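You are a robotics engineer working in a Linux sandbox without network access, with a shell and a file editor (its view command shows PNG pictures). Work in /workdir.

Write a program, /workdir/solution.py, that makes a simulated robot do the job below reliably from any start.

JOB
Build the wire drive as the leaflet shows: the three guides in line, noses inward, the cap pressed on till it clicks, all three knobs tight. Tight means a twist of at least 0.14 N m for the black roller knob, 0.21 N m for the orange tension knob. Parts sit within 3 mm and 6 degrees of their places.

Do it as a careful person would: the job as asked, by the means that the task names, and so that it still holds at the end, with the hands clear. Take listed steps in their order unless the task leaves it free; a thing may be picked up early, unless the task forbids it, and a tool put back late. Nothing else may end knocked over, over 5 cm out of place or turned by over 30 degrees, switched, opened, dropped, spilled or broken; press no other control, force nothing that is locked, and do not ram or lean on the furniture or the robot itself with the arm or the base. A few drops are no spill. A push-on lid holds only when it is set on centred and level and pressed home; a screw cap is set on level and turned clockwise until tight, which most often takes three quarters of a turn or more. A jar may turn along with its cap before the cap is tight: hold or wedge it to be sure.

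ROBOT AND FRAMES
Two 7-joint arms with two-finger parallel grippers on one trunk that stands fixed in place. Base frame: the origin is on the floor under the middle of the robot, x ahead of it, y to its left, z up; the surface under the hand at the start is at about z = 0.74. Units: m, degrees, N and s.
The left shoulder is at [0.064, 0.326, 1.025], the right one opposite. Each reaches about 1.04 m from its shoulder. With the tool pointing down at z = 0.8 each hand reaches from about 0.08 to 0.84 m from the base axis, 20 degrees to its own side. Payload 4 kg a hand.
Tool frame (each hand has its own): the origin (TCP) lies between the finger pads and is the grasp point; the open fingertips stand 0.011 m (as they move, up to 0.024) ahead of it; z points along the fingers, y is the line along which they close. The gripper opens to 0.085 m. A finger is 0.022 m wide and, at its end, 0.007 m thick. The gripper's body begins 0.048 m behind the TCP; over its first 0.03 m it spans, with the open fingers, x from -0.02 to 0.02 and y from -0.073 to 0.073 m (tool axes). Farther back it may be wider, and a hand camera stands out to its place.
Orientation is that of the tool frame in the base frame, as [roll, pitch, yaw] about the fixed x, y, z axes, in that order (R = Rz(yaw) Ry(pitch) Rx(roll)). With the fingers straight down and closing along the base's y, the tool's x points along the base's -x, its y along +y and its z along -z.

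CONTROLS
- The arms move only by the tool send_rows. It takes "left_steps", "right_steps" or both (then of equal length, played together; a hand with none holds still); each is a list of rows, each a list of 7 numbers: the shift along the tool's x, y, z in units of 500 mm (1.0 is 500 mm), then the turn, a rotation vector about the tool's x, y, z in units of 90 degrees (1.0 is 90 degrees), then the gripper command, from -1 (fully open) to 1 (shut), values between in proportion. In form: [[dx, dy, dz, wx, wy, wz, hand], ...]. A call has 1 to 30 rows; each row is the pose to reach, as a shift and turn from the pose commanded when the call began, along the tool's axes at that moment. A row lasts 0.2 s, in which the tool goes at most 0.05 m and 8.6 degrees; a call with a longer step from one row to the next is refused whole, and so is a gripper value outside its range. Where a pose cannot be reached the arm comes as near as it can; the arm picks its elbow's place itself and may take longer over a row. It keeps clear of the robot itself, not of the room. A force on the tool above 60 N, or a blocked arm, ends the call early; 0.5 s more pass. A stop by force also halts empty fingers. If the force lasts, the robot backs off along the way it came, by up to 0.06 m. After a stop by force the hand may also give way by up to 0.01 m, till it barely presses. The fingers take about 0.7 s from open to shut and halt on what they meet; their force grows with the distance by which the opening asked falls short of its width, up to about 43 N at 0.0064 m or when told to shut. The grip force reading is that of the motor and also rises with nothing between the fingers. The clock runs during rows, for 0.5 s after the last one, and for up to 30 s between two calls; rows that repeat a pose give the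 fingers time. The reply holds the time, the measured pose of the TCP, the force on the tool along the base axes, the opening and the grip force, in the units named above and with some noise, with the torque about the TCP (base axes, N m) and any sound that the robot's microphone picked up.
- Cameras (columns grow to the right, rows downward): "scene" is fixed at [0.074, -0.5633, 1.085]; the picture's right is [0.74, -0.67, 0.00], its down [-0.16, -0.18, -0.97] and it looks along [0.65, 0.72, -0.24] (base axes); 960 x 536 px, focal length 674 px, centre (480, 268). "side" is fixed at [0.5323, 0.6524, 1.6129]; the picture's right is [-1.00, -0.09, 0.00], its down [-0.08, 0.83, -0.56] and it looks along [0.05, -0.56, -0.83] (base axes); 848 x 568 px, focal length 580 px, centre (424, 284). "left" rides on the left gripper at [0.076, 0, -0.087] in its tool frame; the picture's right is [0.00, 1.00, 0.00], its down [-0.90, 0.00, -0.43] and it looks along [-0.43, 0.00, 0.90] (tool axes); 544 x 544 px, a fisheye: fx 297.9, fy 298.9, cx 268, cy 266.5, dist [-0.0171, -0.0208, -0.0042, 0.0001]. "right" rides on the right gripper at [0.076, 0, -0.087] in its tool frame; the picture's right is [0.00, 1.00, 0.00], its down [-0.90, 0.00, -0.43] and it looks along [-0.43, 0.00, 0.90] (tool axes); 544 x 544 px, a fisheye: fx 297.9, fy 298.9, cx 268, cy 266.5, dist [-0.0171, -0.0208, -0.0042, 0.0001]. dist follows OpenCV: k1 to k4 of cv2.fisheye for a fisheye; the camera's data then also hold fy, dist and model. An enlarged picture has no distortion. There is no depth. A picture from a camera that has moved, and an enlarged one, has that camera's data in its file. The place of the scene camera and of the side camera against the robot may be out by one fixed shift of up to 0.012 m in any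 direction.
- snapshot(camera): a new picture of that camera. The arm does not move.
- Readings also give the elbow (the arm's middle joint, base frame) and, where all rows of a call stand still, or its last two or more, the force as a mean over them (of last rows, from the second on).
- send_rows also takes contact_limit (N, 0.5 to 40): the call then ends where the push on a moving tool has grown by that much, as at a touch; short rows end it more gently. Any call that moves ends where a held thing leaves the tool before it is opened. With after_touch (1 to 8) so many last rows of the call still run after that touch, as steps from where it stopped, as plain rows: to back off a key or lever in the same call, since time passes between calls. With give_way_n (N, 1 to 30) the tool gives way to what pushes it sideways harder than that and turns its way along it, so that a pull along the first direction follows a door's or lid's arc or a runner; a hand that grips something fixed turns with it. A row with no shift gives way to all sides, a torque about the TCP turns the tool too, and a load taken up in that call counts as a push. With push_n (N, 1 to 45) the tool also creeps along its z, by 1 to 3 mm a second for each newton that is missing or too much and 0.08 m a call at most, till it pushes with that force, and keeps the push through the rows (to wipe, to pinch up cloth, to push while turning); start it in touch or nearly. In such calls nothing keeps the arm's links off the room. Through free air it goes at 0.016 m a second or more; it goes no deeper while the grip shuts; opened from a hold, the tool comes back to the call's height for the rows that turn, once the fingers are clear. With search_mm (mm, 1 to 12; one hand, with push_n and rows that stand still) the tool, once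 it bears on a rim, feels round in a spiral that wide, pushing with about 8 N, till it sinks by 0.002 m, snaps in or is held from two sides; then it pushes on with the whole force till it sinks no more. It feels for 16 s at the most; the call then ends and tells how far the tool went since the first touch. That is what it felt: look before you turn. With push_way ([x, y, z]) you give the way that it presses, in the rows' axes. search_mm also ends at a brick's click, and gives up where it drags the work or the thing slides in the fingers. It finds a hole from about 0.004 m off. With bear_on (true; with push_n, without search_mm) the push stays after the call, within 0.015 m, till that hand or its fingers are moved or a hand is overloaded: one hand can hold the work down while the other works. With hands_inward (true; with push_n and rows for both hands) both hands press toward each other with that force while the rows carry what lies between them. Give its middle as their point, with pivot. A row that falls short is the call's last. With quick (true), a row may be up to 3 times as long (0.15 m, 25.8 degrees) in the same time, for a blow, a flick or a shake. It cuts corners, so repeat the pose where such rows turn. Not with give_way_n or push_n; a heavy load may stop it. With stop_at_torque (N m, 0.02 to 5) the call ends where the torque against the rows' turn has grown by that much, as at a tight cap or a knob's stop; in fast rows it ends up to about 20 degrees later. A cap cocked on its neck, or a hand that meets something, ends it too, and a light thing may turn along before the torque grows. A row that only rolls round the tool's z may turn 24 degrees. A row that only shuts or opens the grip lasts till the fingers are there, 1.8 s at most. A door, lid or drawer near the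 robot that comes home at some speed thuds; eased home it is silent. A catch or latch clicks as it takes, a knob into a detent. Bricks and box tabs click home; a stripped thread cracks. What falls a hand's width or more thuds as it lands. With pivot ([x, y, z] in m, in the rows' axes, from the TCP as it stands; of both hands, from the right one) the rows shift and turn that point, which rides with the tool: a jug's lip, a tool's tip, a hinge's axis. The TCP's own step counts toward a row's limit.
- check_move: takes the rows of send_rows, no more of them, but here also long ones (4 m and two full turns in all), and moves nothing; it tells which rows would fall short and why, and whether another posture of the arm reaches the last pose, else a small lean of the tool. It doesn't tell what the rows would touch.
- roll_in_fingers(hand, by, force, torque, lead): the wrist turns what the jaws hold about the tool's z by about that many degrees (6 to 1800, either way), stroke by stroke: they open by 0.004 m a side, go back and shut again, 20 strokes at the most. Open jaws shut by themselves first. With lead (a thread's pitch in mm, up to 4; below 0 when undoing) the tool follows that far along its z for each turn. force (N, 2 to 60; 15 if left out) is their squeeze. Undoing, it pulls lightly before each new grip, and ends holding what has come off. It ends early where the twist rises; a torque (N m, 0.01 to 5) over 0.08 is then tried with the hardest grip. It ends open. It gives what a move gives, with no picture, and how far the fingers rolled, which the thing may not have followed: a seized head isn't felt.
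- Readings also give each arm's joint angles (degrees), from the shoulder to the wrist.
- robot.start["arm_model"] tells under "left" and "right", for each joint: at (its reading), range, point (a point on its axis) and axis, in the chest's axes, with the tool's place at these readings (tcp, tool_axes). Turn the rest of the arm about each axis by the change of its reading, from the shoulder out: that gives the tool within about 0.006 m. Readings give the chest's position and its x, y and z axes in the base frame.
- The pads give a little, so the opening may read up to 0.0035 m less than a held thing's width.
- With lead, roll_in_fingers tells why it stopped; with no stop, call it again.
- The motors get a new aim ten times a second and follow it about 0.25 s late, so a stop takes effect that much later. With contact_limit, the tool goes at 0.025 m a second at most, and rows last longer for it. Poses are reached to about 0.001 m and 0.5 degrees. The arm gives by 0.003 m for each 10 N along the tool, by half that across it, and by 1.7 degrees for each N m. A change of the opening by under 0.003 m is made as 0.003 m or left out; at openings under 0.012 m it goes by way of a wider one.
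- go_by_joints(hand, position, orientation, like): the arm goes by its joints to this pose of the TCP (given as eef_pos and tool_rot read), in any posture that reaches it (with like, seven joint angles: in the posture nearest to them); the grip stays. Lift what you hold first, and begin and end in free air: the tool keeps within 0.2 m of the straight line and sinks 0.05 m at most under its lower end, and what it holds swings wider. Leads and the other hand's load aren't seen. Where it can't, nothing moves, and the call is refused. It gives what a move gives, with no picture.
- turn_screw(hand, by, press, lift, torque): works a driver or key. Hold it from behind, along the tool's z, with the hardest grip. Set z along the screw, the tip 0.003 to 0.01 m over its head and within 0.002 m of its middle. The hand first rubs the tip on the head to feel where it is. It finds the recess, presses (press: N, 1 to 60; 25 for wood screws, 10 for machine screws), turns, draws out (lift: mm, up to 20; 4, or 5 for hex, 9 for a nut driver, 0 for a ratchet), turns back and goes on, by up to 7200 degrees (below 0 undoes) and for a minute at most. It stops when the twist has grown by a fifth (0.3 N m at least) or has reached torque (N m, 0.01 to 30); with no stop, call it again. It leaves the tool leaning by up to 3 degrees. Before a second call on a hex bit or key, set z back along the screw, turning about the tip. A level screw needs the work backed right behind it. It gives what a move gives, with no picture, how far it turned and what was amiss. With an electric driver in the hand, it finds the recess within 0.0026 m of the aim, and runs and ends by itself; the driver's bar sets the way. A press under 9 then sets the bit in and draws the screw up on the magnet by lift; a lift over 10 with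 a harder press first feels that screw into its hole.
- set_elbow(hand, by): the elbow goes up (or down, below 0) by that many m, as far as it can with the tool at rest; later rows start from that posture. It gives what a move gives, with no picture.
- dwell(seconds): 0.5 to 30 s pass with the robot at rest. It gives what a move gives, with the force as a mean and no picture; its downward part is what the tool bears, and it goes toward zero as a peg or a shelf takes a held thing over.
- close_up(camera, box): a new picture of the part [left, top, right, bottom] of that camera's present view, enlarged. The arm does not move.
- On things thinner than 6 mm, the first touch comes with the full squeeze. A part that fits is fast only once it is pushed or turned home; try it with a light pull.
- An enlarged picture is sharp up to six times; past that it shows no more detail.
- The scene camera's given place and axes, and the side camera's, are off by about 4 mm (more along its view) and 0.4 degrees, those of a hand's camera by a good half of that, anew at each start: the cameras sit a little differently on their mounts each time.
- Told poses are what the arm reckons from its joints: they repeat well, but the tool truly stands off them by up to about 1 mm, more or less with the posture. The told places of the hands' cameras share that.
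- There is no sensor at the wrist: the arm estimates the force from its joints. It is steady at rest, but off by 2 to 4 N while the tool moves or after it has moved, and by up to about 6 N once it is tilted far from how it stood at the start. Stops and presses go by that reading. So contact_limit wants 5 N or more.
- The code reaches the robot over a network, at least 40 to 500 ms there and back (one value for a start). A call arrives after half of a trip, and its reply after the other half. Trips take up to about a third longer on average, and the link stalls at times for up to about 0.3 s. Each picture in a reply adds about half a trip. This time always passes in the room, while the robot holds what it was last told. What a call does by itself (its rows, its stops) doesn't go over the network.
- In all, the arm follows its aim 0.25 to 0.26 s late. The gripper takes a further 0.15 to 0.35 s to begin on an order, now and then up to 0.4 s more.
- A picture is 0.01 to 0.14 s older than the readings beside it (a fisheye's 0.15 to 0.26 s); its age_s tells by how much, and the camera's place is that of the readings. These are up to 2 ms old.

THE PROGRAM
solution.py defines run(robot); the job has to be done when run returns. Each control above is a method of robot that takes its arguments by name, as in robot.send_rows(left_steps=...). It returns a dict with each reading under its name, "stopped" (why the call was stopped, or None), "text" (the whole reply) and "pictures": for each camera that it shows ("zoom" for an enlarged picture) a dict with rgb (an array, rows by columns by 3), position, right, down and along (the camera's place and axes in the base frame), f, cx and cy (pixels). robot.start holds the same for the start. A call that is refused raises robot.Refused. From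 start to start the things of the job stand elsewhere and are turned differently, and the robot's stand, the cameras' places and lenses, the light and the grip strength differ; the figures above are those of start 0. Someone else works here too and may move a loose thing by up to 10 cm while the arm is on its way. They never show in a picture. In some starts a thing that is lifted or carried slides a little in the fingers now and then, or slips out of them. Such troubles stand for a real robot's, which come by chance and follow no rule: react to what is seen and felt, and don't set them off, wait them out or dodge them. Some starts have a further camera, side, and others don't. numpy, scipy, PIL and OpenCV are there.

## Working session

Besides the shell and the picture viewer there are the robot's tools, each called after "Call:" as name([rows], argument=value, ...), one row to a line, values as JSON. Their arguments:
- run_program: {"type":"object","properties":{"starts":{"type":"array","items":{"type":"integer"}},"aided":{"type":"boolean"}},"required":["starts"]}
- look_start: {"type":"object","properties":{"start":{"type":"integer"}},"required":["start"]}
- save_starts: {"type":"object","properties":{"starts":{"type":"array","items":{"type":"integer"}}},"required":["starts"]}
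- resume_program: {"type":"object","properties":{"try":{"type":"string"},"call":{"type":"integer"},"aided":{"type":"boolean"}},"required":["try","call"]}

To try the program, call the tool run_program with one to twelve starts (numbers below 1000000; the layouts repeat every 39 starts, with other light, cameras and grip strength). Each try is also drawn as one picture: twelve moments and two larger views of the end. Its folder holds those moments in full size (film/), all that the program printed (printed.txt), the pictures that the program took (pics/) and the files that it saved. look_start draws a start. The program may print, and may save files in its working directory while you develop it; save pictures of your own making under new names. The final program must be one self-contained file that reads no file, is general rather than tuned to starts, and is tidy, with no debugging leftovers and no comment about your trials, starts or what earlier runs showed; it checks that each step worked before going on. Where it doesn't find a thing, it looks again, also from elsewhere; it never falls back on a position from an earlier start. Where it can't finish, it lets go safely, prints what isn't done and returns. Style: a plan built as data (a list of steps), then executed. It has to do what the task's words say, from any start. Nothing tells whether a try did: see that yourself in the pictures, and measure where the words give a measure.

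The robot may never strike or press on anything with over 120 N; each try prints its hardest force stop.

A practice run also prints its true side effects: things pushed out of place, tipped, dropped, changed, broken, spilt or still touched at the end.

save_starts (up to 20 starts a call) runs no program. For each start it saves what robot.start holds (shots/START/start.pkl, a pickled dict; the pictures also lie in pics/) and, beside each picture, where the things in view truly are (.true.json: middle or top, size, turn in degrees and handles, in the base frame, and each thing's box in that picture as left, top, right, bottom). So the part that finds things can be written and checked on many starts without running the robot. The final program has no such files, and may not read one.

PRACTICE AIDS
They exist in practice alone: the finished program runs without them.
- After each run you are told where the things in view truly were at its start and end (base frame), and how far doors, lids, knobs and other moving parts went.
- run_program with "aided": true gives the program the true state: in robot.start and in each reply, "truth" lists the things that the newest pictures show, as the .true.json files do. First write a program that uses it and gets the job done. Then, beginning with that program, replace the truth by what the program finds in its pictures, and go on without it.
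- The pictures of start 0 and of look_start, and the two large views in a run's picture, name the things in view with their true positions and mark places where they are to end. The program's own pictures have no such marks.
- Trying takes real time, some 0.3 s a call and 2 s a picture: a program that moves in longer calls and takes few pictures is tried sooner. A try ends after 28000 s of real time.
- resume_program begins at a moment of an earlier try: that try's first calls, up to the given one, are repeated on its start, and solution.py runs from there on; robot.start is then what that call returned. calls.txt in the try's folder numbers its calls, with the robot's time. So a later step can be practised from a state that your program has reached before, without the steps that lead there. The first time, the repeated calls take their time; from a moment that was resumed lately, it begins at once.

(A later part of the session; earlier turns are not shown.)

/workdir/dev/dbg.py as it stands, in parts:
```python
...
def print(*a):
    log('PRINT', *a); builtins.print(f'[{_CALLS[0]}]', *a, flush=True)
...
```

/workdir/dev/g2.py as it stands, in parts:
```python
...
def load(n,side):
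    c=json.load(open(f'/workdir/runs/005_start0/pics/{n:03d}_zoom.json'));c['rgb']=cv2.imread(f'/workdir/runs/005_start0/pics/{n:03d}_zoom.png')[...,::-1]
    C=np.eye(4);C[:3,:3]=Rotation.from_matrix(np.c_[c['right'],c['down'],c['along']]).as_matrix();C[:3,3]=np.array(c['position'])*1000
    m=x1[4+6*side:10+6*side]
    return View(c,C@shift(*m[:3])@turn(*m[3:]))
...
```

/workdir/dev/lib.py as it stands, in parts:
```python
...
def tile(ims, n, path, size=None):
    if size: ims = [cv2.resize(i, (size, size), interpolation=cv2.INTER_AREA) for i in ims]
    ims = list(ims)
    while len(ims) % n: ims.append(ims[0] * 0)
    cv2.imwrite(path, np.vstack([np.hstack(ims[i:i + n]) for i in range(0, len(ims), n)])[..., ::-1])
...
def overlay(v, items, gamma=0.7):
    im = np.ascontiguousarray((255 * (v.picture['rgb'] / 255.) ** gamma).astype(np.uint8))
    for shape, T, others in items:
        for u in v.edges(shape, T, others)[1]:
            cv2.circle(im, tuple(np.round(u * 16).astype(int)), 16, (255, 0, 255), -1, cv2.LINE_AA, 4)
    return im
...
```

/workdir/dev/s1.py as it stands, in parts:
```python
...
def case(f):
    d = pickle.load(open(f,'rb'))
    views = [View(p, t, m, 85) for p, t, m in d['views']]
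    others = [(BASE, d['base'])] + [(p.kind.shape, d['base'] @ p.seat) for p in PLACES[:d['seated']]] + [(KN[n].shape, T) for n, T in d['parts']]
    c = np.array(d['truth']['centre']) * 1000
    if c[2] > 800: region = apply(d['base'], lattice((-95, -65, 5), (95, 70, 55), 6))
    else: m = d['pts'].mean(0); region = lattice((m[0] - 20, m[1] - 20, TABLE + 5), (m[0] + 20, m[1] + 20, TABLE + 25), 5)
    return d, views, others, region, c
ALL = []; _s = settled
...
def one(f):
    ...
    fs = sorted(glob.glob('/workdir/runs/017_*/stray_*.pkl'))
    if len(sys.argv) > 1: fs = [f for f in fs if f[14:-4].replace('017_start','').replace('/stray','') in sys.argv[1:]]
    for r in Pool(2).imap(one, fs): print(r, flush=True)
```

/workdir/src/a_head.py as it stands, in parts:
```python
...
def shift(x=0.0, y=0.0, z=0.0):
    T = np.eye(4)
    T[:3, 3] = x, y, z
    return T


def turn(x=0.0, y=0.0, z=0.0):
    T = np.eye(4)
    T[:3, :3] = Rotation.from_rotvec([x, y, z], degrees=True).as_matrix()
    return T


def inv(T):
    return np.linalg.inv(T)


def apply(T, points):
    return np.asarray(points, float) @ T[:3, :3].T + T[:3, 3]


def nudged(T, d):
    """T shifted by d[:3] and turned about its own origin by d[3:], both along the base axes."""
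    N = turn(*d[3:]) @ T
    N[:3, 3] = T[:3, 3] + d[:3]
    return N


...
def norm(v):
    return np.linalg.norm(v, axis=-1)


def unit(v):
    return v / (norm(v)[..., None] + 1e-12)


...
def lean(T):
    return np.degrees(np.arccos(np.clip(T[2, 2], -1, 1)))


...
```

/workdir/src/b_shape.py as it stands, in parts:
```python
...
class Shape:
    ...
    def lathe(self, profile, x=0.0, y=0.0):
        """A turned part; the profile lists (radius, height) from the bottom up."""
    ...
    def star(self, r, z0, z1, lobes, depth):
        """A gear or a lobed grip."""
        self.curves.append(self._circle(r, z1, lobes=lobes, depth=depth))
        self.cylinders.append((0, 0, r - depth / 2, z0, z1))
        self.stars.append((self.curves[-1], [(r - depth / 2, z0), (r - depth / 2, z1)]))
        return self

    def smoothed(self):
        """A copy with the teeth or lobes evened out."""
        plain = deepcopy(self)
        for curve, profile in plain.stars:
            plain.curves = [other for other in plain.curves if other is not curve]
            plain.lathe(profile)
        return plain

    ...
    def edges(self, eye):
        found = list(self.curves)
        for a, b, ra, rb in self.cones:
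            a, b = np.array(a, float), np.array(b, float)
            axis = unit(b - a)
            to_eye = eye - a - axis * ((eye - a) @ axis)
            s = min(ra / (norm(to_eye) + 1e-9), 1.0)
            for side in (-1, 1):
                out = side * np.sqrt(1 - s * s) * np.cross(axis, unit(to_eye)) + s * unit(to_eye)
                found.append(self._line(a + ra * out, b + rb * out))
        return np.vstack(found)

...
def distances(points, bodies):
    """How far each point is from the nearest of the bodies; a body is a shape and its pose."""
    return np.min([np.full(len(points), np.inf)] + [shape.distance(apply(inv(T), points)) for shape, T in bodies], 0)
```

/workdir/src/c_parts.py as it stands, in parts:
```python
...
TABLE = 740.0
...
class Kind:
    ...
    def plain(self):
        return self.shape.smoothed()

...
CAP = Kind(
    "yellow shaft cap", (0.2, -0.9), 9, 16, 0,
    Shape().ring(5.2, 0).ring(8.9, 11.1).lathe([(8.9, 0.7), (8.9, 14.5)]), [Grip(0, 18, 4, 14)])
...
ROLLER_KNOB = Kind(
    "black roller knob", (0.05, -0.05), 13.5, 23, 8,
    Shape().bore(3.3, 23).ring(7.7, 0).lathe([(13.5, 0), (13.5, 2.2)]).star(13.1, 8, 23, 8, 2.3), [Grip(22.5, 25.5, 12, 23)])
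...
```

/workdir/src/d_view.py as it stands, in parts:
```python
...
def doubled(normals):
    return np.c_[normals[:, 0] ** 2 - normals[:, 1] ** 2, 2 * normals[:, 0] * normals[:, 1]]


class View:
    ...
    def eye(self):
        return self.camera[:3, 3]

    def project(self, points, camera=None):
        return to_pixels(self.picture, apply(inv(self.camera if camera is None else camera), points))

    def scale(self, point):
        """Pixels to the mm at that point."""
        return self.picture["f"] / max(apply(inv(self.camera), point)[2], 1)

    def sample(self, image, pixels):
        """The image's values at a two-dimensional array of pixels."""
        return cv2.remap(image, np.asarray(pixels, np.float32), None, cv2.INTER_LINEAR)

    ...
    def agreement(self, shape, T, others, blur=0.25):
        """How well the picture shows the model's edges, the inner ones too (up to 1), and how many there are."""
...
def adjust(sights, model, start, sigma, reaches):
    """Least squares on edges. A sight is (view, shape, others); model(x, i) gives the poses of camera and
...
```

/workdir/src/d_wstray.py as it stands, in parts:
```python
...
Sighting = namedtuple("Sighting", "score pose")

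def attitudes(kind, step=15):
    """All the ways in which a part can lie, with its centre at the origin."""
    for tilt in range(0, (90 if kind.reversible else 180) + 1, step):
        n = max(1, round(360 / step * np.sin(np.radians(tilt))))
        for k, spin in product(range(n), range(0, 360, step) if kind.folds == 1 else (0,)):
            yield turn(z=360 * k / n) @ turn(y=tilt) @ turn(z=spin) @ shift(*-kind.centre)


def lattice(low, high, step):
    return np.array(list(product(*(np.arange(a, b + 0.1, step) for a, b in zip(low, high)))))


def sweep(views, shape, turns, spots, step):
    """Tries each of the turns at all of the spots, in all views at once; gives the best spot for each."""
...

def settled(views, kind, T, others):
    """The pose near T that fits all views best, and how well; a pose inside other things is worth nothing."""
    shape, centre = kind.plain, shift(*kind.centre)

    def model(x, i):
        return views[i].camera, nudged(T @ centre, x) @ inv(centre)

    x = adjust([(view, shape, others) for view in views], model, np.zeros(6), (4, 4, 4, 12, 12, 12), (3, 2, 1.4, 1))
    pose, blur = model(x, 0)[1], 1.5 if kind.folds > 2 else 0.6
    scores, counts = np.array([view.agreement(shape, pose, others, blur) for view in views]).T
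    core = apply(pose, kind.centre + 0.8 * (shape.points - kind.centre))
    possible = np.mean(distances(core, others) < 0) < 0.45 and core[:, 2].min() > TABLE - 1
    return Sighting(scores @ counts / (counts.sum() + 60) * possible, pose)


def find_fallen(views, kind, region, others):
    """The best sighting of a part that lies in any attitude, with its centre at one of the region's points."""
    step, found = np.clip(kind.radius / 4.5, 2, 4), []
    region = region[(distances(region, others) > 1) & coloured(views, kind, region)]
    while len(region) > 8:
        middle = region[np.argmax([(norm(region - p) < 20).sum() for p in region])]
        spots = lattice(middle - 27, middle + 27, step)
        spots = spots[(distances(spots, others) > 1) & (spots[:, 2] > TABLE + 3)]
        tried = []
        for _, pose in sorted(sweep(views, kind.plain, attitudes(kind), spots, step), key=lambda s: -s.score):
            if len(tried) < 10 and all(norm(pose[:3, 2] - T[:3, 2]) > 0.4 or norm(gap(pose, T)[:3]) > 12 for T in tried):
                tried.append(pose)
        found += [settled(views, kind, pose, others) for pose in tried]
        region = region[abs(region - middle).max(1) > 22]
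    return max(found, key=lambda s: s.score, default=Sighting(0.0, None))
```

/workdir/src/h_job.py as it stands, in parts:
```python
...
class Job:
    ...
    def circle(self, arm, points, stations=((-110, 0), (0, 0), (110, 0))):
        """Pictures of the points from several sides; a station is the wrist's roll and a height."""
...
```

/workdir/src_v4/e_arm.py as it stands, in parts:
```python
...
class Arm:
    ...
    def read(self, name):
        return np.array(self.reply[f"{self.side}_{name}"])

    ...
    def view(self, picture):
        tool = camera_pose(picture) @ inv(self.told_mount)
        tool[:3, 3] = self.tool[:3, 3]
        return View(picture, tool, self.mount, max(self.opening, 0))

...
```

View /tmp/a.png

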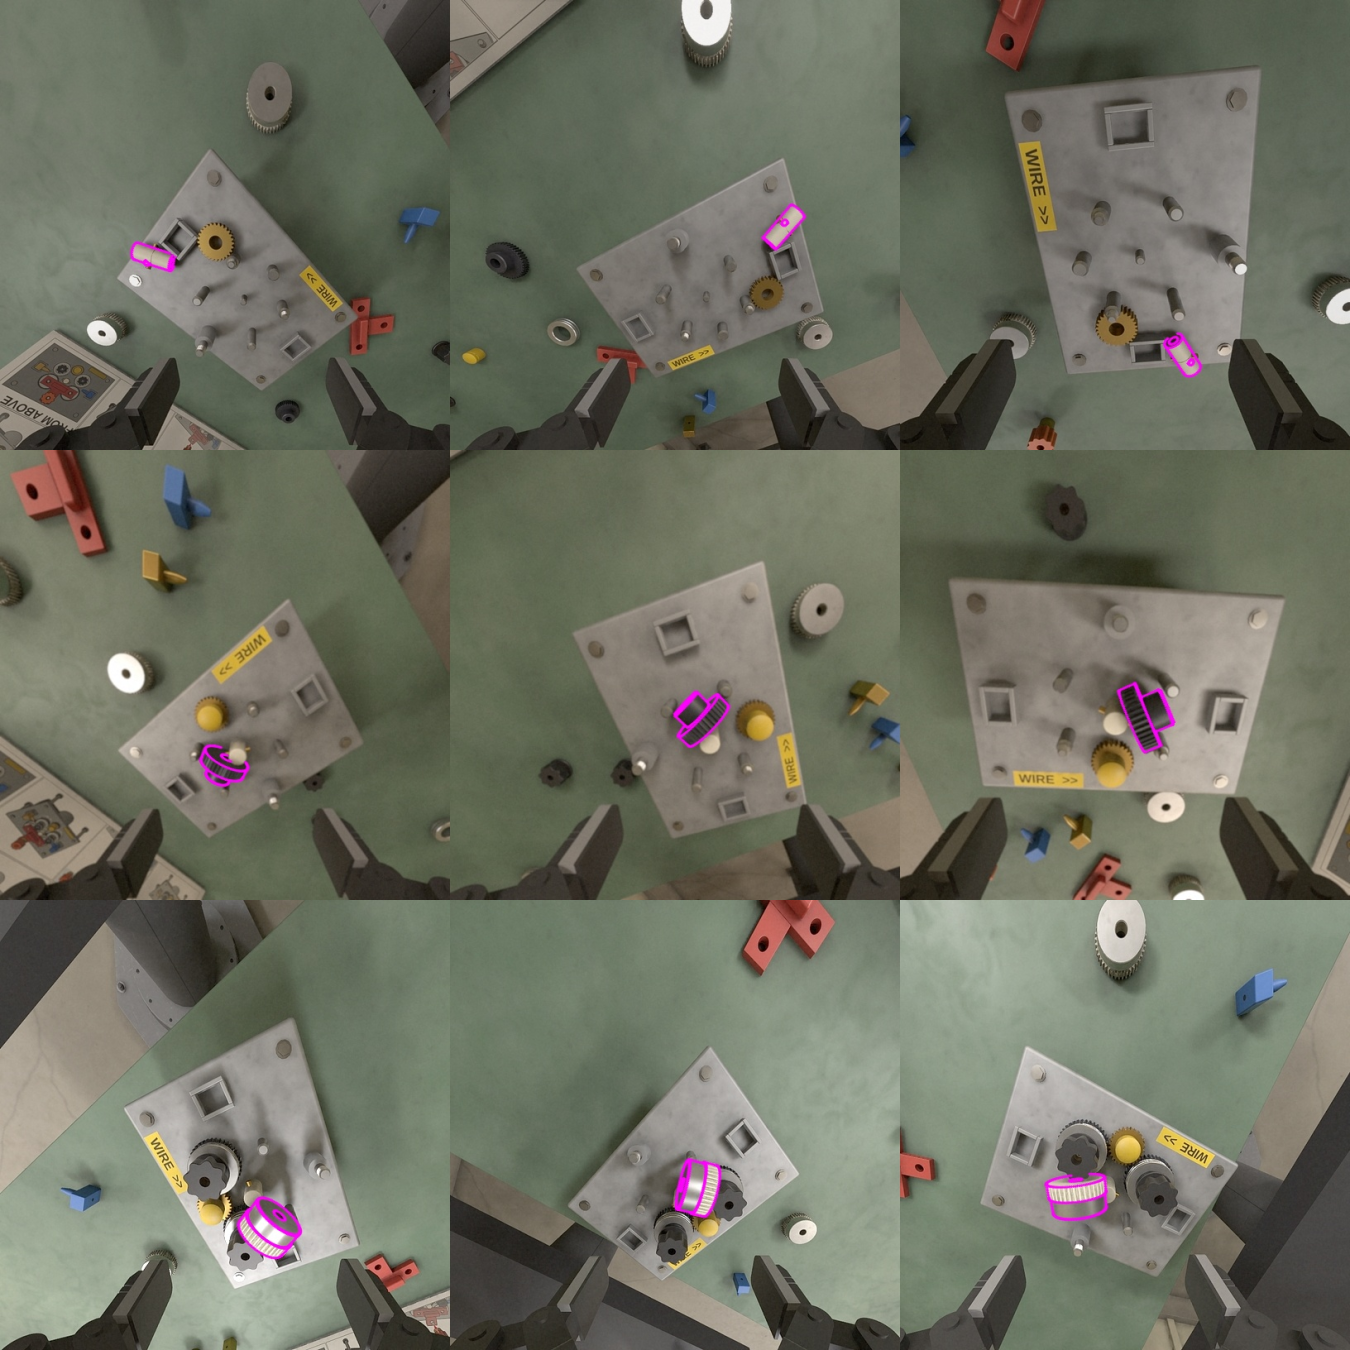

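```bash
cd /workdir && python3 - <<'E'
p='/workdir/src/b_shape.py'; s=open(p).read()
s=s.replace("""        self.stars.append((self.curves[-1], [(r - depth / 2, z0), (r - depth / 2, z1)]))
""","""        self.stars.append((self.curves[-1], r - depth / 2, z0, z1))
""")
s=s.replace("""        for curve, profile in plain.stars:
            plain.curves = [other for other in plain.curves if other is not curve]
            plain.lathe(profile)
""","""        while plain.stars:
            curve, r, z0, z1 = plain.stars.pop()
            plain.curves = [other for other in plain.curves if other is not curve]
            plain.lathe([(r, z0), (r, z1)])
""")
s=s.replace("""        found = list(self.curves)
""","""        found = self.curves + [curve + (0, 0, z0 - z1, 0, 0, 0) for curve, _, z0, z1 in self.stars if eye[2] < z1]
""")
open(p,'w').write(s)
p='/workdir/src/d_wstray.py'; s=open(p).read()
a=s.index('def settled'); b=s.index('def find_fallen')
s=s[:a]+'''def fitted_to(views, shape, T, others, reaches):
    pivot = shift(*shape.middle)

    def model(x, i):
        return views[i].camera, nudged(T @ pivot, x) @ inv(pivot)

    sights = [(view, shape, others) for view in views]
    return model(adjust(sights, model, np.zeros(6), (3, 3, 3, 8, 8, 8), reaches), 0)[1]


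def rated(views, shape, T, others):
    scores, counts = np.array([view.agreement(shape, T, others, 0.4) for view in views]).T
    return Sighting(scores @ counts / (counts.sum() + 60), T)


def polished(views, kind, T, others):
    """The sighting near a rough pose that fits all views best; a pose inside other things is worth nothing."""
    centre, leans = apply(T, kind.centre), lattice((-12, -12, -8), (12, 12, 8 if kind.folds == 1 else -8), 8)
    turns = [shift(*-centre) @ T @ nudged(shift(*kind.centre), [0, 0, 0, *a]) @ shift(*-kind.centre) for a in leans]
    T = best(sweep(views, kind.plain, turns, lattice(centre - 4, centre + 4, 1), 1)).pose
    T = fitted_to(views, kind.plain, T, others, (1.6, 1.2, 1))
    if kind.folds > 1:
        spins = np.arange(0, 360 / kind.folds, 30 / kind.radius)
        T = best(rated(views, kind.shape, T @ turn(z=a), others) for a in spins).pose
    T = fitted_to(views, kind.shape, T, others, (1, 0.7, 0.5))
    core = apply(T, kind.centre + 0.8 * (kind.plain.points - kind.centre))
    possible = np.mean(distances(core, others) < 0) < 0.45 and core[:, 2].min() > TABLE - 1
    return rated(views, kind.shape, T, others) if possible else Sighting(0.0, T)


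'''+s[b:]
s=s.replace("settled(views","polished(views").replace("    return max(found, key=lambda s: s.score, default=Sighting(0.0, None))","    return best(found)")
s=s.replace('''def attitudes''','''def best(sightings):
    return max(sightings, key=lambda sighting: sighting.score, default=Sighting(0.0, None))


def attitudes''')
open(p,'w').write(s)
p='/workdir/dev/s1.py'; s=open(p).read()
s=s.replace("settled","polished").replace("    if len(sys.argv) > 1:","    if sys.argv[1:] == ['T']: fs = [f for f in fs if 0.7 < pickle.load(open(f,'rb'))['truth']['centre'][2] < 0.8]\n    elif len(sys.argv) > 1:")
open(p,'w').write(s)
E
export OMP_NUM_THREADS=1 OPENBLAS_NUM_THREADS=1; timeout 575 python3 dev/s1.py T
```

```text
0_02 low shaft cap T score 0.51 far 0.00 other 0.47 tilt 8/88 err [-0.17  0.7  -2.46] 3s
0_03 ck drive gear T score 0.54 far 0.00 other 0.00 tilt 0/0 err [-0.49 -0.36  0.73] 10s
1_03 d feed roller T score 0.84 far 0.00 other 0.00 tilt 18/161 err [-0.49  0.49 -3.38] 4s
12_02 e inlet guide T score 0.75 far 0.40 other 0.00 tilt 90/90 err [ 7.28  0.99 -1.38] 19s
12_03  outlet guide T score 0.66 far 0.00 other 0.00 tilt 90/90 err [-8.15 -1.59 -1.01] 19s
15_00 e inlet guide T score 0.70 far 0.00 other 0.49 tilt 71/70 err [-4.47  6.37 -0.01] 19s
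15_02 essure bridge T score 0.85 far 0.00 other 0.44 tilt 164/163 err [ 8.01 -2.45  1.92] 67s
15_03  tension knob T score 0.29 far 0.23 other 0.09 tilt 94/180 err [31.32  5.4  16.01] 4s
19_00  centre guide T score 0.60 far 0.30 other 0.39 tilt 91/90 err [-0.63  0.17 -0.33] 27s
19_01 yellow shaft cap none
19_03 ck drive gear T score 0.57 far 0.00 other 0.00 tilt 0/0 err [-0.43 -0.25 -0.66] 10s
19_04 d feed roller T score 0.61 far 0.21 other 0.20 tilt 90/90 err [0.59 0.11 0.11] 6s
19_05 d feed roller T score 0.86 far 0.00 other 0.00 tilt 3/0 err [-0.04 -0.27  0.25] 6s
19_06 k roller knob T score 0.74 far 0.00 other 0.00 tilt 0/0 err [-0.54 -0.13  0.41] 13s
19_07 k roller knob T score 0.77 far 0.00 other 0.00 tilt 0/0 err [-0.29  0.24  1.14] 14s
19_08 essure roller T score 0.60 far 0.00 other 0.11 tilt 179/180 err [-0.39 -0.13 -0.65] 10s
19_09 essure roller T score 0.68 far 0.00 other 0.32 tilt 1/0 err [ 0.36 -0.03 -0.88] 11s
2_03 k roller knob T score 0.71 far 0.00 other 0.43 tilt 170/180 err [0.29 1.86 0.89] 5s
2_04 essure roller T score 0.46 far 0.00 other 0.00 tilt 6/0 err [-1.11  0.03 -0.58] 11s
```

```bash
cd /workdir && cat > /tmp/c.py <<'E'
exec(open('/workdir/dev/s1.py').read().split("if __name__")[0])
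f='/workdir/runs/017_start0/stray_02.pkl'
d, views, others, region, c = case(f); kind=CAP
find_fallen(views, kind, region, others)
ims=[]
for s in sorted(ALL,key=lambda s:-s.score)[:4]:
    print(round(s.score,2), round(lean(s.pose)), apply(s.pose,kind.centre)-c, [np.round(v.agreement(kind.shape,s.pose,others,0.4),2) for v in views])
    for v in views:
        u = v.project(c); sc = v.scale(c)
        M = np.array([[11/sc,0,0],[0,11/sc,0]]); M[:,2] = 150 - M[0,0]*u
        ims.append(cv2.warpAffine(overlay(v,[(kind.shape,s.pose,others)]), M, (300,300), flags=cv2.INTER_CUBIC))
tile(ims,6,'/tmp/a.png')
E
python3 /tmp/c.py
```

```text
0.51 8 [-0.17  0.7  -2.46] [array([  0.6, 116. ]), array([  0.57, 114.  ]), array([  0.62, 116.  ])]
0.49 34 [0.02 2.2  0.39] [array([  0.58, 118.  ]), array([  0.68, 116.  ]), array([  0.46, 118.  ])]
0.49 34 [-0.13  2.18 -0.16] [array([  0.58, 118.  ]), array([  0.68, 116.  ]), array([  0.44, 118.  ])]
0.47 169 [ 0.19  0.55 -0.72] [array([  0.54, 145.  ]), array([  0.51, 133.  ]), array([  0.57, 143.  ])]
```

View /tmp/a.png

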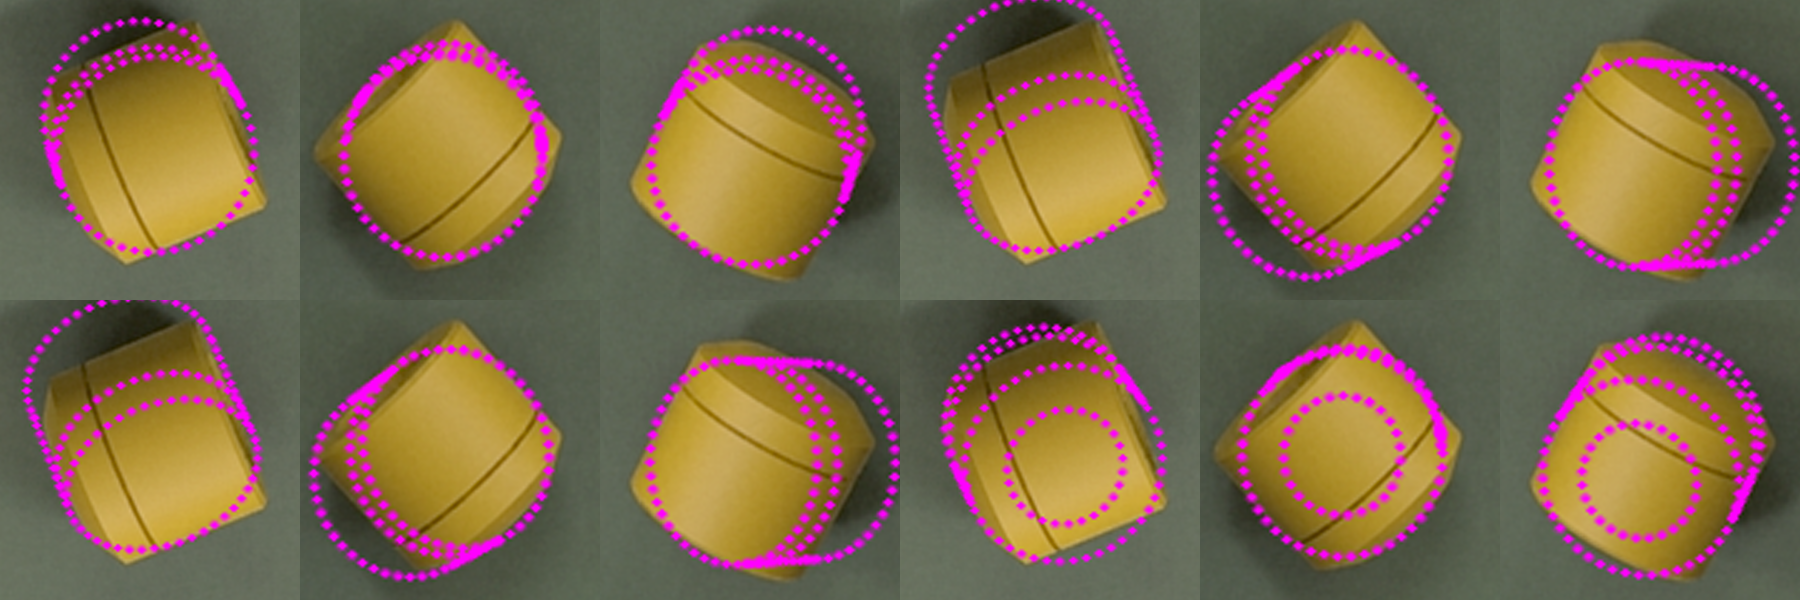

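```bash
cd /workdir && cat > src/d_wstray.py <<'E'
# ---------------------------------------------------------------- finding a fallen part

Sighting = namedtuple("Sighting", "score pose")


def ranked(sightings):
    return sorted(sightings, key=lambda sighting: -sighting.score)


def lattice(low, high, step):
    return np.array(list(product(*(np.arange(a, b + 0.1, step) for a, b in zip(low, high)))))


def attitudes(kind, tilt):
    """The ways in which a part can lie at that tilt, with its centre at the origin."""
    n = max(1, round(24 * np.sin(np.radians(tilt))))
    return [turn(z=360 * k / n) @ turn(y=tilt) @ turn(z=spin) @ shift(*-kind.centre)
            for k, spin in product(range(n), range(0, 360, 15) if kind.folds == 1 else (0,))]


def coloured(views, kind, points):
    """Which points have the part's colour in all views but one."""
    votes = 0
    for view in views:
        log = view.sample(cv2.GaussianBlur(view.log, (0, 0), 3), view.project(points)[None])[0]
        votes += norm(log[:, [0, 2]] - log[:, [1]] - kind.colour) < 0.45
    return votes >= len(views) - 1


def sweep(views, shape, turns, spots, step):
    """Tries each of the turns at all of the spots, in all views at once; gives the best sighting."""
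    middle, maps, found = spots.mean(0), [], []
    for view in views:
        pace = 0.6 * step * view.scale(middle)
        cells = np.round((view.project(spots) - view.project(middle)) / pace) @ (1, 1j)
        cells, index = np.unique(cells * pace, return_inverse=True)
        maps.append((view, view.field(1.2 * pace), np.float32([cells.real, cells.imag]).T[:, None], index))
    for T in turns:
        scores = np.zeros(len(spots))
        for view, field, cells, index in maps:
            _, pixels, normals = view.edges(shape, shift(*middle) @ T, [], cut=False)
            every = slice(None, None, 1 + len(pixels) // 100)
            values = view.sample(field, np.float32(pixels[every]) + cells).reshape(len(cells), -1)
            scores += (values @ np.float32(doubled(normals[every])).ravel())[index] / len(pixels[every])
        found.append(Sighting(scores.max() / len(views), shift(*spots[scores.argmax()]) @ T))
    return ranked(found)[0]


def narrowed(views, kind, T):
    """A finer sweep round a rough pose."""
    centre = apply(T, kind.centre)
    leans = product((-9, -3, 3, 9), (-9, -3, 3, 9), (-6, 0, 6) if kind.folds == 1 else (0,))
    turns = [shift(*-centre) @ T @ shift(*kind.centre) @ turn(*a) @ shift(*-kind.centre) for a in leans]
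    return sweep(views, kind.plain, turns, lattice(centre - 4, centre + 4, 1), 1)


def fitted_to(views, shape, T, others, reaches):
    pivot = shift(*shape.middle)

    def model(x, i):
        return views[i].camera, nudged(T @ pivot, x) @ inv(pivot)

    sights = [(view, shape, others) for view in views]
    return model(adjust(sights, model, np.zeros(6), (3, 3, 3, 8, 8, 8), reaches), 0)[1]


def rated(views, shape, T, others):
    scores, counts = np.array([view.agreement(shape, T, others, 0.4) for view in views]).T
    return Sighting(scores @ counts / (counts.sum() + 60), T)


def polished(views, kind, T, others):
    """The sighting near T that fits all views best; a pose inside other things is worth nothing."""
    T = fitted_to(views, kind.plain, T, others, (1.6, 1.2, 1))
    if kind.folds > 1:
        spins = np.arange(0, 360 / kind.folds, 30 / kind.radius)
        T = ranked(rated(views, kind.shape, T @ turn(z=a), others) for a in spins)[0].pose
    T = fitted_to(views, kind.shape, T, others, (1, 0.7, 0.5))
    core = apply(T, kind.centre + 0.8 * (kind.plain.points - kind.centre))
    possible = np.mean(distances(core, others) < 0) < 0.45 and core[:, 2].min() > TABLE - 1
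    return rated(views, kind.shape, T, others) if possible else Sighting(0.0, T)


def find_fallen(views, kind, middle, others):
    """The best sighting of a part that lies in any attitude, with its centre within 27 of the middle each way."""
    step = np.clip(kind.radius / 4.5, 2, 4)
    spots = lattice(middle - 27, middle + 27, step)
    spots = spots[(distances(spots, others) > 1) & (spots[:, 2] > TABLE + 3)]
    if len(spots) == 0 or coloured(views, kind, spots).sum() * step ** 3 < 1500:
        return Sighting(0.0, None)
    tilts = range(0, (90 if kind.reversible else 180) + 1, 15)
    rough = [sweep(views, kind.plain, attitudes(kind, tilt), spots, step).pose for tilt in tilts]
    found = ranked(polished(views, kind, T, others) for _, T in ranked(narrowed(views, kind, T) for T in rough)[:5])
    flipped = polished(views, kind, narrowed(views, kind, found[0].pose @ kind.flip).pose, others)
    return ranked([found[0], flipped])[0]


E
python3 - <<'E'
p='/workdir/dev/s1.py'; s=open(p).read()
s=s.replace("    if c[2] > 800: region = apply(d['base'], lattice((-95, -65, 5), (95, 70, 55), 6))\n","    if c[2] > 800: region = np.r_[c[:2] + (12, -15), 818 + 30]\n")
s=s.replace("region = lattice((m[0] - 20, m[1] - 20, TABLE + 5), (m[0] + 20, m[1] + 20, TABLE + 25), 5)","region = np.r_[m[:2], TABLE + 10]")
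open(p,'w').write(s)
E
export OMP_NUM_THREADS=1 OPENBLAS_NUM_THREADS=1; timeout 575 python3 dev/s1.py
```

```text
0_00 brass pinion B score 0.34 far 0.00 other 0.19 tilt 2/0 err [0.54 0.24 0.02] 2s
0_01  centre guide B score 0.50 far 0.08 other 0.48 tilt 90/90 err [ 0.92  0.1  -0.78] 6s
0_02 low shaft cap T score 0.50 far 0.00 other 0.48 tilt 9/88 err [-0.02  0.58 -0.89] 2s
0_03 ck drive gear T score 0.54 far 0.00 other 0.00 tilt 0/0 err [-0.49 -0.36  0.75] 3s
1_00 ck drive gear T score 0.20 far 0.06 other 0.15 tilt 102/128 err [-23.63 -11.04 757.84] 3s
1_01 ck drive gear B score 0.32 far 0.00 other 0.12 tilt 90/90 err [-0.48  0.02 -1.63] 3s
1_02 d feed roller B score 0.74 far 0.00 other 0.48 tilt 42/138 err [-0.07 -0.99 -0.32] 1s
1_03 d feed roller T score 0.83 far 0.00 other 0.00 tilt 160/161 err [-0.48  0.38 -3.19] 1s
12_01 essure roller B score 0.51 far 0.22 other 0.38 tilt 85/86 err [-0.49  0.04  0.09] 3s
12_02 e inlet guide T score 0.75 far 0.00 other 0.00 tilt 90/90 err [ 7.28  0.99 -1.37] 12s
12_03  outlet guide T score 0.66 far 0.00 other 0.00 tilt 90/90 err [-8.15 -1.58 -1.01] 10s
15_00 e inlet guide T score 0.70 far 0.00 other 0.49 tilt 109/70 err [-4.33  6.45  0.15] 11s
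15_01  outlet guide B score 0.58 far 0.22 other 0.41 tilt 89/90 err [-7.36  1.25  0.92] 11s
15_02 essure bridge T score 0.85 far 0.31 other 0.44 tilt 164/163 err [ 8.01 -2.45  1.92] 16s
15_03  tension knob T score 0.35 far 0.00 other 0.27 tilt 94/180 err [29.22  3.45 -5.67] 2s
16_01  tension knob B score 0.65 far 0.00 other 0.21 tilt 0/0 err [ 0.27  0.25 -1.14] 3s
19_00  centre guide T score 0.60 far 0.00 other 0.00 tilt 91/90 err [-0.64  0.18 -0.3 ] 5s
19_01 yellow shaft cap none
19_02 ck drive gear B score 0.38 far 0.00 other 0.12 tilt 129/129 err [ 0.03  0.24 -0.56] 2s
19_03 ck drive gear T score 0.40 far 0.00 other 0.00 tilt 5/0 err [-1.14  0.6  -0.38] 2s
19_04 d feed roller T score 0.61 far 0.00 other 0.00 tilt 90/90 err [0.58 0.11 0.14] 1s
19_05 d feed roller T score 0.85 far 0.00 other 0.00 tilt 5/0 err [ 0.07 -0.24 -0.2 ] 1s
19_06 k roller knob T score 0.75 far 0.00 other 0.00 tilt 0/0 err [-0.45 -0.04  0.77] 3s
19_07 k roller knob T score 0.77 far 0.00 other 0.00 tilt 0/0 err [-0.3   0.24  1.13] 3s
19_08 essure roller T score 0.59 far 0.00 other 0.12 tilt 180/180 err [-0.43 -0.35 -0.61] 3s
19_09 essure roller T score 0.67 far 0.00 other 0.16 tilt 2/0 err [ 0.39  0.01 -0.86] 3s
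2_00 d feed roller B score 0.75 far 0.00 other 0.55 tilt 1/180 err [-0.06  0.49 -0.55] 1s
2_01 d feed roller B score 0.71 far 0.32 other 0.00 tilt 15/163 err [-1.38 -0.07 -3.21] 1s
2_02 k roller knob B score 0.58 far 0.44 other 0.32 tilt 164/157 err [-1.19 -0.29 -0.81] 3s
2_03 k roller knob T score 0.72 far 0.00 other 0.40 tilt 176/180 err [-0.7   0.81  1.13] 3s
2_04 essure roller T score 0.00 far 0.00 other 0.00 tilt 8/0 err [-0.64 -0.32 -1.43] 3s
6_00 k roller knob B score 0.40 far 0.00 other 0.00 tilt 149/75 err [ 27.82  -0.2  -13.79] 3s
6_01 k roller knob B score 0.34 far 0.00 other 0.00 tilt 159/71 err [ 27.98   5.37 -11.33] 3s
6_02 essure roller B score 0.61 far 0.00 other 0.29 tilt 23/22 err [-0.31 -0.66 -0.84] 3s
```

```bash
cd /workdir && cat > /tmp/c.py <<'E'
exec(open('/workdir/dev/s1.py').read().split("if __name__")[0])
ims=[]
for f, kind, tilt in (('0/stray_02', CAP, 90), ('6/stray_00', ROLLER_KNOB, 75)):
    d, views, others, region, c = case(f'/workdir/runs/017_start{f}.pkl')
    rs = ranked(sweep(views, kind.plain, [T], lattice(c-4,c+4,2), 2) for T in attitudes(kind, tilt))
    for r in rs[:2]:
        n = narrowed(views, kind, r.pose); s = polished(views, kind, n.pose, others)
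        core = apply(s.pose, kind.centre + 0.8 * (kind.plain.points - kind.centre))
        print(round(r.score,2), round(n.score,2), round(s.score,2), round(lean(s.pose)), apply(s.pose,kind.centre)-c, np.mean(distances(core, others) < 0), distances(c[None], others))
        for v in views:
            u = v.project(c); sc = v.scale(c)
            M = np.array([[7/sc,0,0],[0,7/sc,0]]); M[:,2] = 150 - M[0,0]*u
            im = cv2.warpAffine(v.picture['rgb'], M, (300,300), flags=cv2.INTER_CUBIC)
            for p in v.edges(kind.shape,s.pose,others)[1]: cv2.circle(im, tuple(np.int32(M[0,0]*p+M[:,2])), 1, (255,0,255), -1)
            ims.append(im)
tile(ims,6,'/tmp/a.png')
E
python3 /tmp/c.py
```

```text
0.46 0.44 0.34 89 [ 0.21 -0.25 -0.7 ] 0.0 [70.06]
0.45 0.44 0.0 81 [-0.42 -0.16 -3.32] 0.0 [70.06]
0.35 0.43 0.29 76 [ 0.14 -0.2  -3.42] 0.0 [12.27]
0.33 0.35 0.29 80 [1.11 1.31 5.27] 0.0 [12.27]
```

View /tmp/a.png

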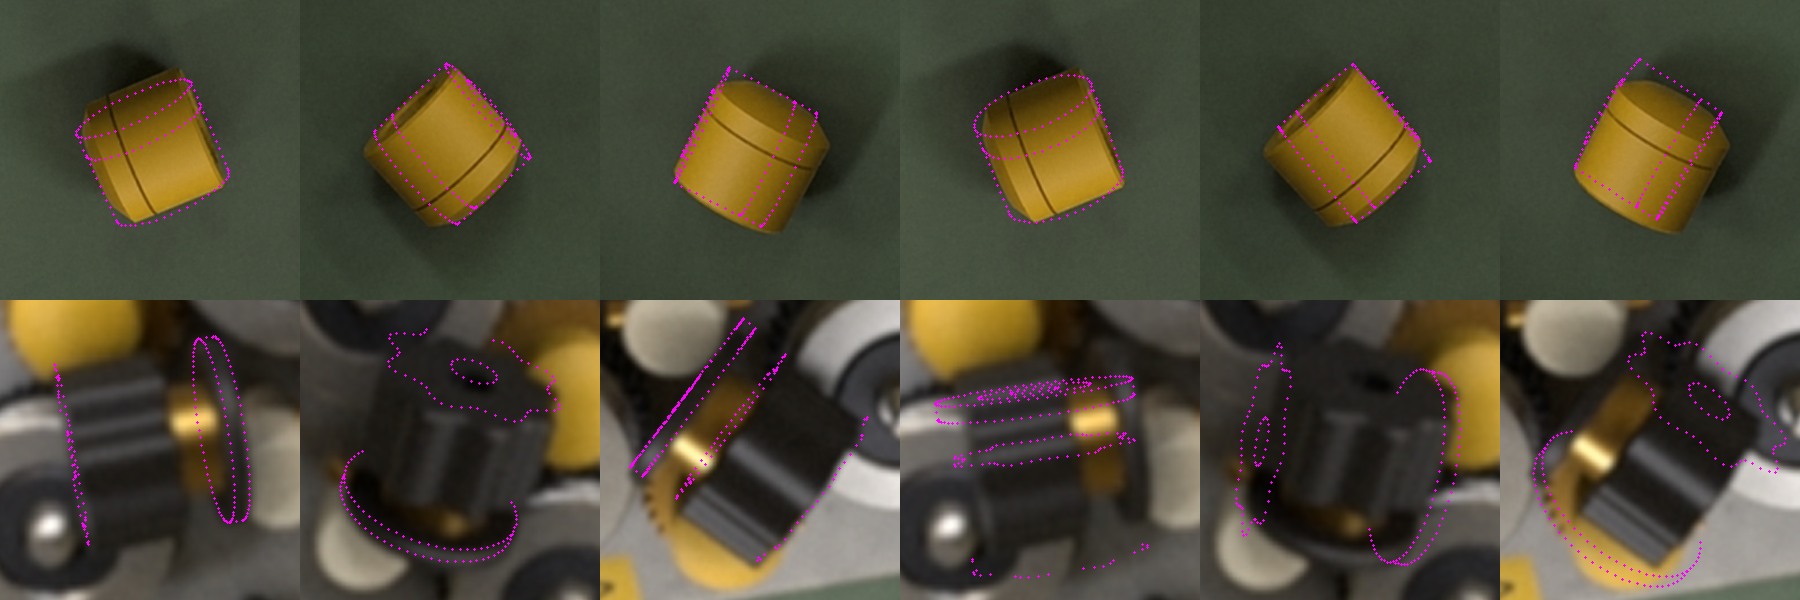

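```bash
cd /workdir && cat > /tmp/c.py <<'E'
exec(open('/workdir/dev/s1.py').read().split("if __name__")[0])
ims=[]
d, views, others, region, c = case(f'/workdir/runs/017_start0/stray_02.pkl'); kind=CAP
rs = [sweep(views, kind.plain, [T], lattice(c-4,c+4,2), 2) for T in attitudes(kind, 90)]
print([round(float(r.score),2) for r in rs])
k = int(np.argmax([r.score for r in rs]))
for r in (rs[(k+6)%24], rs[(k+18)%24]):
    n = narrowed(views, kind, r.pose); s = polished(views, kind, n.pose, others)
    print(round(r.score,2), round(n.score,2), round(s.score,2), round(lean(s.pose)), apply(s.pose,kind.centre)-c)
    for v in views:
        u = v.project(c); sc = v.scale(c)
        M = np.array([[11/sc,0,0],[0,11/sc,0]]); M[:,2] = 150 - M[0,0]*u
        im = cv2.warpAffine(v.picture['rgb'], M, (300,300), flags=cv2.INTER_CUBIC)
        _, px, nr = v.edges(kind.shape,s.pose,others)
        val = (v.sample(v.field(0.4*sc), px[None])[0]*doubled(nr)).sum(1)
        for p, x in zip(px, val): cv2.circle(im, tuple(np.int32(M[0,0]*p+M[:,2])), 2, (255,0,0) if x < -0.2 else (0,255,0) if x > 0.4 else (0,128,255), -1)
        ims.append(im)
tile(ims,6,'/tmp/a.png')
E
python3 /tmp/c.py
```

```text
[0.35, 0.37, 0.2, 0.15, 0.19, 0.33, 0.46, 0.45, 0.3, 0.17, 0.16, 0.27, 0.44, 0.44, 0.24, 0.16, 0.17, 0.3, 0.42, 0.39, 0.27, 0.21, 0.19, 0.19]
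0.44 0.63 0.63 87 [ 0.57  0.66 -0.5 ]
0.35 0.46 0.37 94 [ 1.12  0.7  -0.39]
```

View /tmp/a.png

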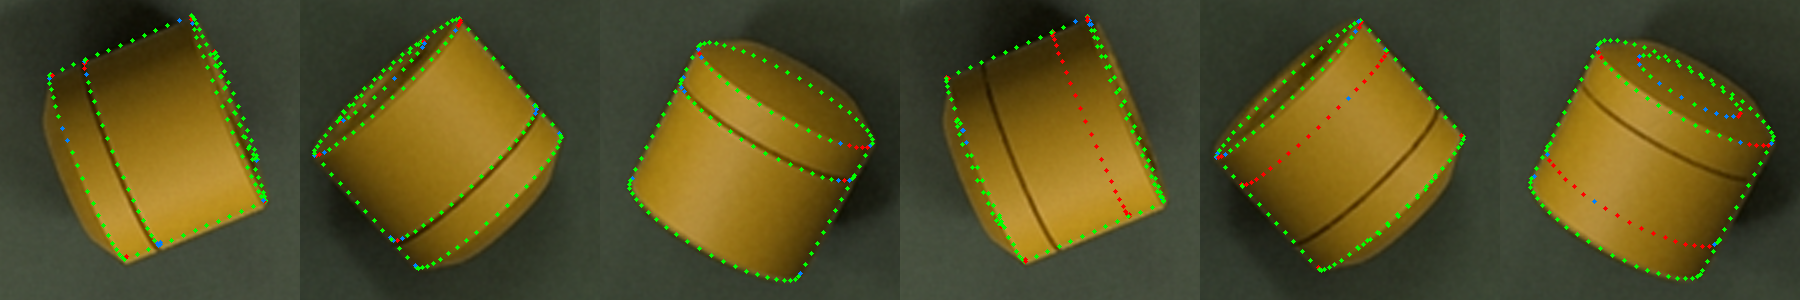

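```bash
cd /workdir && python3 - <<'E'
p='/workdir/src/b_shape.py'; s=open(p).read()
s=s.replace("""        found = self.curves + [curve + (0, 0, z0 - z1, 0, 0, 0) for curve, _, z0, z1 in self.stars if eye[2] < z1]
        for a, b, ra, rb in self.cones:
""","""        found, cones = list(self.curves), list(self.cones)
        for curve, r, z0, z1 in self.stars if unit(eye)[2] < 0.5 else []:
            found.append(curve + (0, 0, z0 - z1, 0, 0, 0))
            cones.append(((0, 0, z0), (0, 0, z1), r, r))
        for a, b, ra, rb in cones:
""")
open(p,'w').write(s)
p='/workdir/src/d_wstray.py'; s=open(p).read()
s=s.replace("step = np.clip(kind.radius / 4.5, 2, 4)","step = min(max(kind.radius, kind.height / 2) / 6, 4)").replace("> TABLE - 1\n","> TABLE - 3\n")
s=s.replace("""    T = fitted_to(views, kind.shape, T, others, (1, 0.7, 0.5))
""","""    T = fitted_to(views, kind.shape, T, others, (1, 1, 0.7, 0.7, 0.5))
""")
open(p,'w').write(s)
E
export OMP_NUM_THREADS=1 OPENBLAS_NUM_THREADS=1; timeout 575 python3 dev/s1.py
```

```text
0_00 brass pinion B score 0.34 far 0.00 other 0.20 tilt 3/0 err [ 0.54  0.36 -0.22] 2s
0_01  centre guide B score 0.50 far 0.30 other 0.48 tilt 90/90 err [ 0.92  0.09 -0.78] 5s
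0_02 low shaft cap T score 0.63 far 0.00 other 0.52 tilt 88/88 err [ 0.61  0.65 -0.49] 3s
0_03 ck drive gear T score 0.38 far 0.00 other 0.15 tilt 6/0 err [-1.45  0.31  0.73] 3s
1_00 ck drive gear T score 0.13 far 0.06 other 0.13 tilt 103/128 err [-24.16 -11.14 759.65] 3s
1_01 ck drive gear B score 0.36 far 0.00 other 0.19 tilt 90/90 err [-0.56  0.24 -1.42] 3s
1_02 d feed roller B score 0.73 far 0.00 other 0.00 tilt 42/138 err [-0.08 -0.99 -0.3 ] 2s
1_03 d feed roller T score 0.85 far 0.00 other 0.00 tilt 19/161 err [-0.54  0.45 -3.18] 2s
12_01 essure roller B score 0.49 far 0.11 other 0.36 tilt 85/86 err [-0.53  0.05 -0.04] 3s
12_02 e inlet guide T score 0.75 far 0.00 other 0.00 tilt 90/90 err [ 7.29  0.99 -1.37] 12s
12_03  outlet guide T score 0.66 far 0.00 other 0.00 tilt 90/90 err [-8.15 -1.58 -1.02] 12s
15_00 e inlet guide T score 0.70 far 0.00 other 0.48 tilt 109/70 err [-4.33  6.45  0.15] 13s
15_01  outlet guide B score 0.57 far 0.28 other 0.39 tilt 91/90 err [-7.34  1.25  1.08] 12s
15_02 essure bridge T score 0.85 far 0.31 other 0.44 tilt 165/163 err [ 7.94 -2.41  1.71] 18s
15_03  tension knob T score 0.22 far 0.00 other 0.20 tilt 94/180 err [31.82  5.84 13.87] 3s
16_01  tension knob B score 0.65 far 0.00 other 0.25 tilt 3/0 err [-0.8  -0.16 -1.49] 3s
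19_00  centre guide T score 0.60 far 0.00 other 0.55 tilt 91/90 err [-0.65  0.18 -0.3 ] 6s
19_01 yellow shaft cap none
19_02 ck drive gear B score 0.40 far 0.00 other 0.17 tilt 129/129 err [ 0.03  0.27 -0.44] 3s
19_03 ck drive gear T score 0.53 far 0.00 other 0.00 tilt 0/0 err [-0.6  -0.12 -0.82] 3s
19_04 d feed roller T score 0.61 far 0.00 other 0.00 tilt 90/90 err [0.59 0.11 0.14] 2s
19_05 d feed roller T score 0.86 far 0.00 other 0.00 tilt 3/0 err [-0.04 -0.24  0.14] 2s
19_06 k roller knob T score 0.75 far 0.00 other 0.00 tilt 1/0 err [-0.55  0.07  0.59] 4s
19_07 k roller knob T score 0.77 far 0.00 other 0.00 tilt 0/0 err [-0.3   0.25  1.13] 4s
19_08 essure roller T score 0.56 far 0.00 other 0.12 tilt 180/180 err [-0.42 -0.34 -0.62] 3s
19_09 essure roller T score 0.67 far 0.00 other 0.16 tilt 1/0 err [ 0.32  0.   -0.81] 3s
2_00 d feed roller B score 0.74 far 0.00 other 0.55 tilt 1/180 err [-0.07  0.49 -0.56] 2s
2_01 d feed roller B score 0.74 far 0.28 other 0.00 tilt 22/163 err [-0.41  0.06  1.23] 2s
2_02 k roller knob B score 0.57 far 0.38 other 0.35 tilt 165/157 err [-1.81 -0.72 -0.71] 4s
2_03 k roller knob T score 0.73 far 0.00 other 0.39 tilt 179/180 err [-0.25 -0.08  1.28] 4s
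2_04 essure roller T score 0.45 far 0.00 other 0.13 tilt 5/0 err [ 0.53 -0.77 -1.45] 3s
6_00 k roller knob B score 0.35 far 0.00 other 0.00 tilt 156/75 err [ 26.93   4.97 -12.88] 4s
6_01 k roller knob B score 0.35 far 0.29 other 0.00 tilt 160/71 err [ 27.76   4.26 -10.76] 4s
6_02 essure roller B score 0.61 far 0.00 other 0.28 tilt 23/22 err [-0.36 -0.75 -0.83] 3s
```

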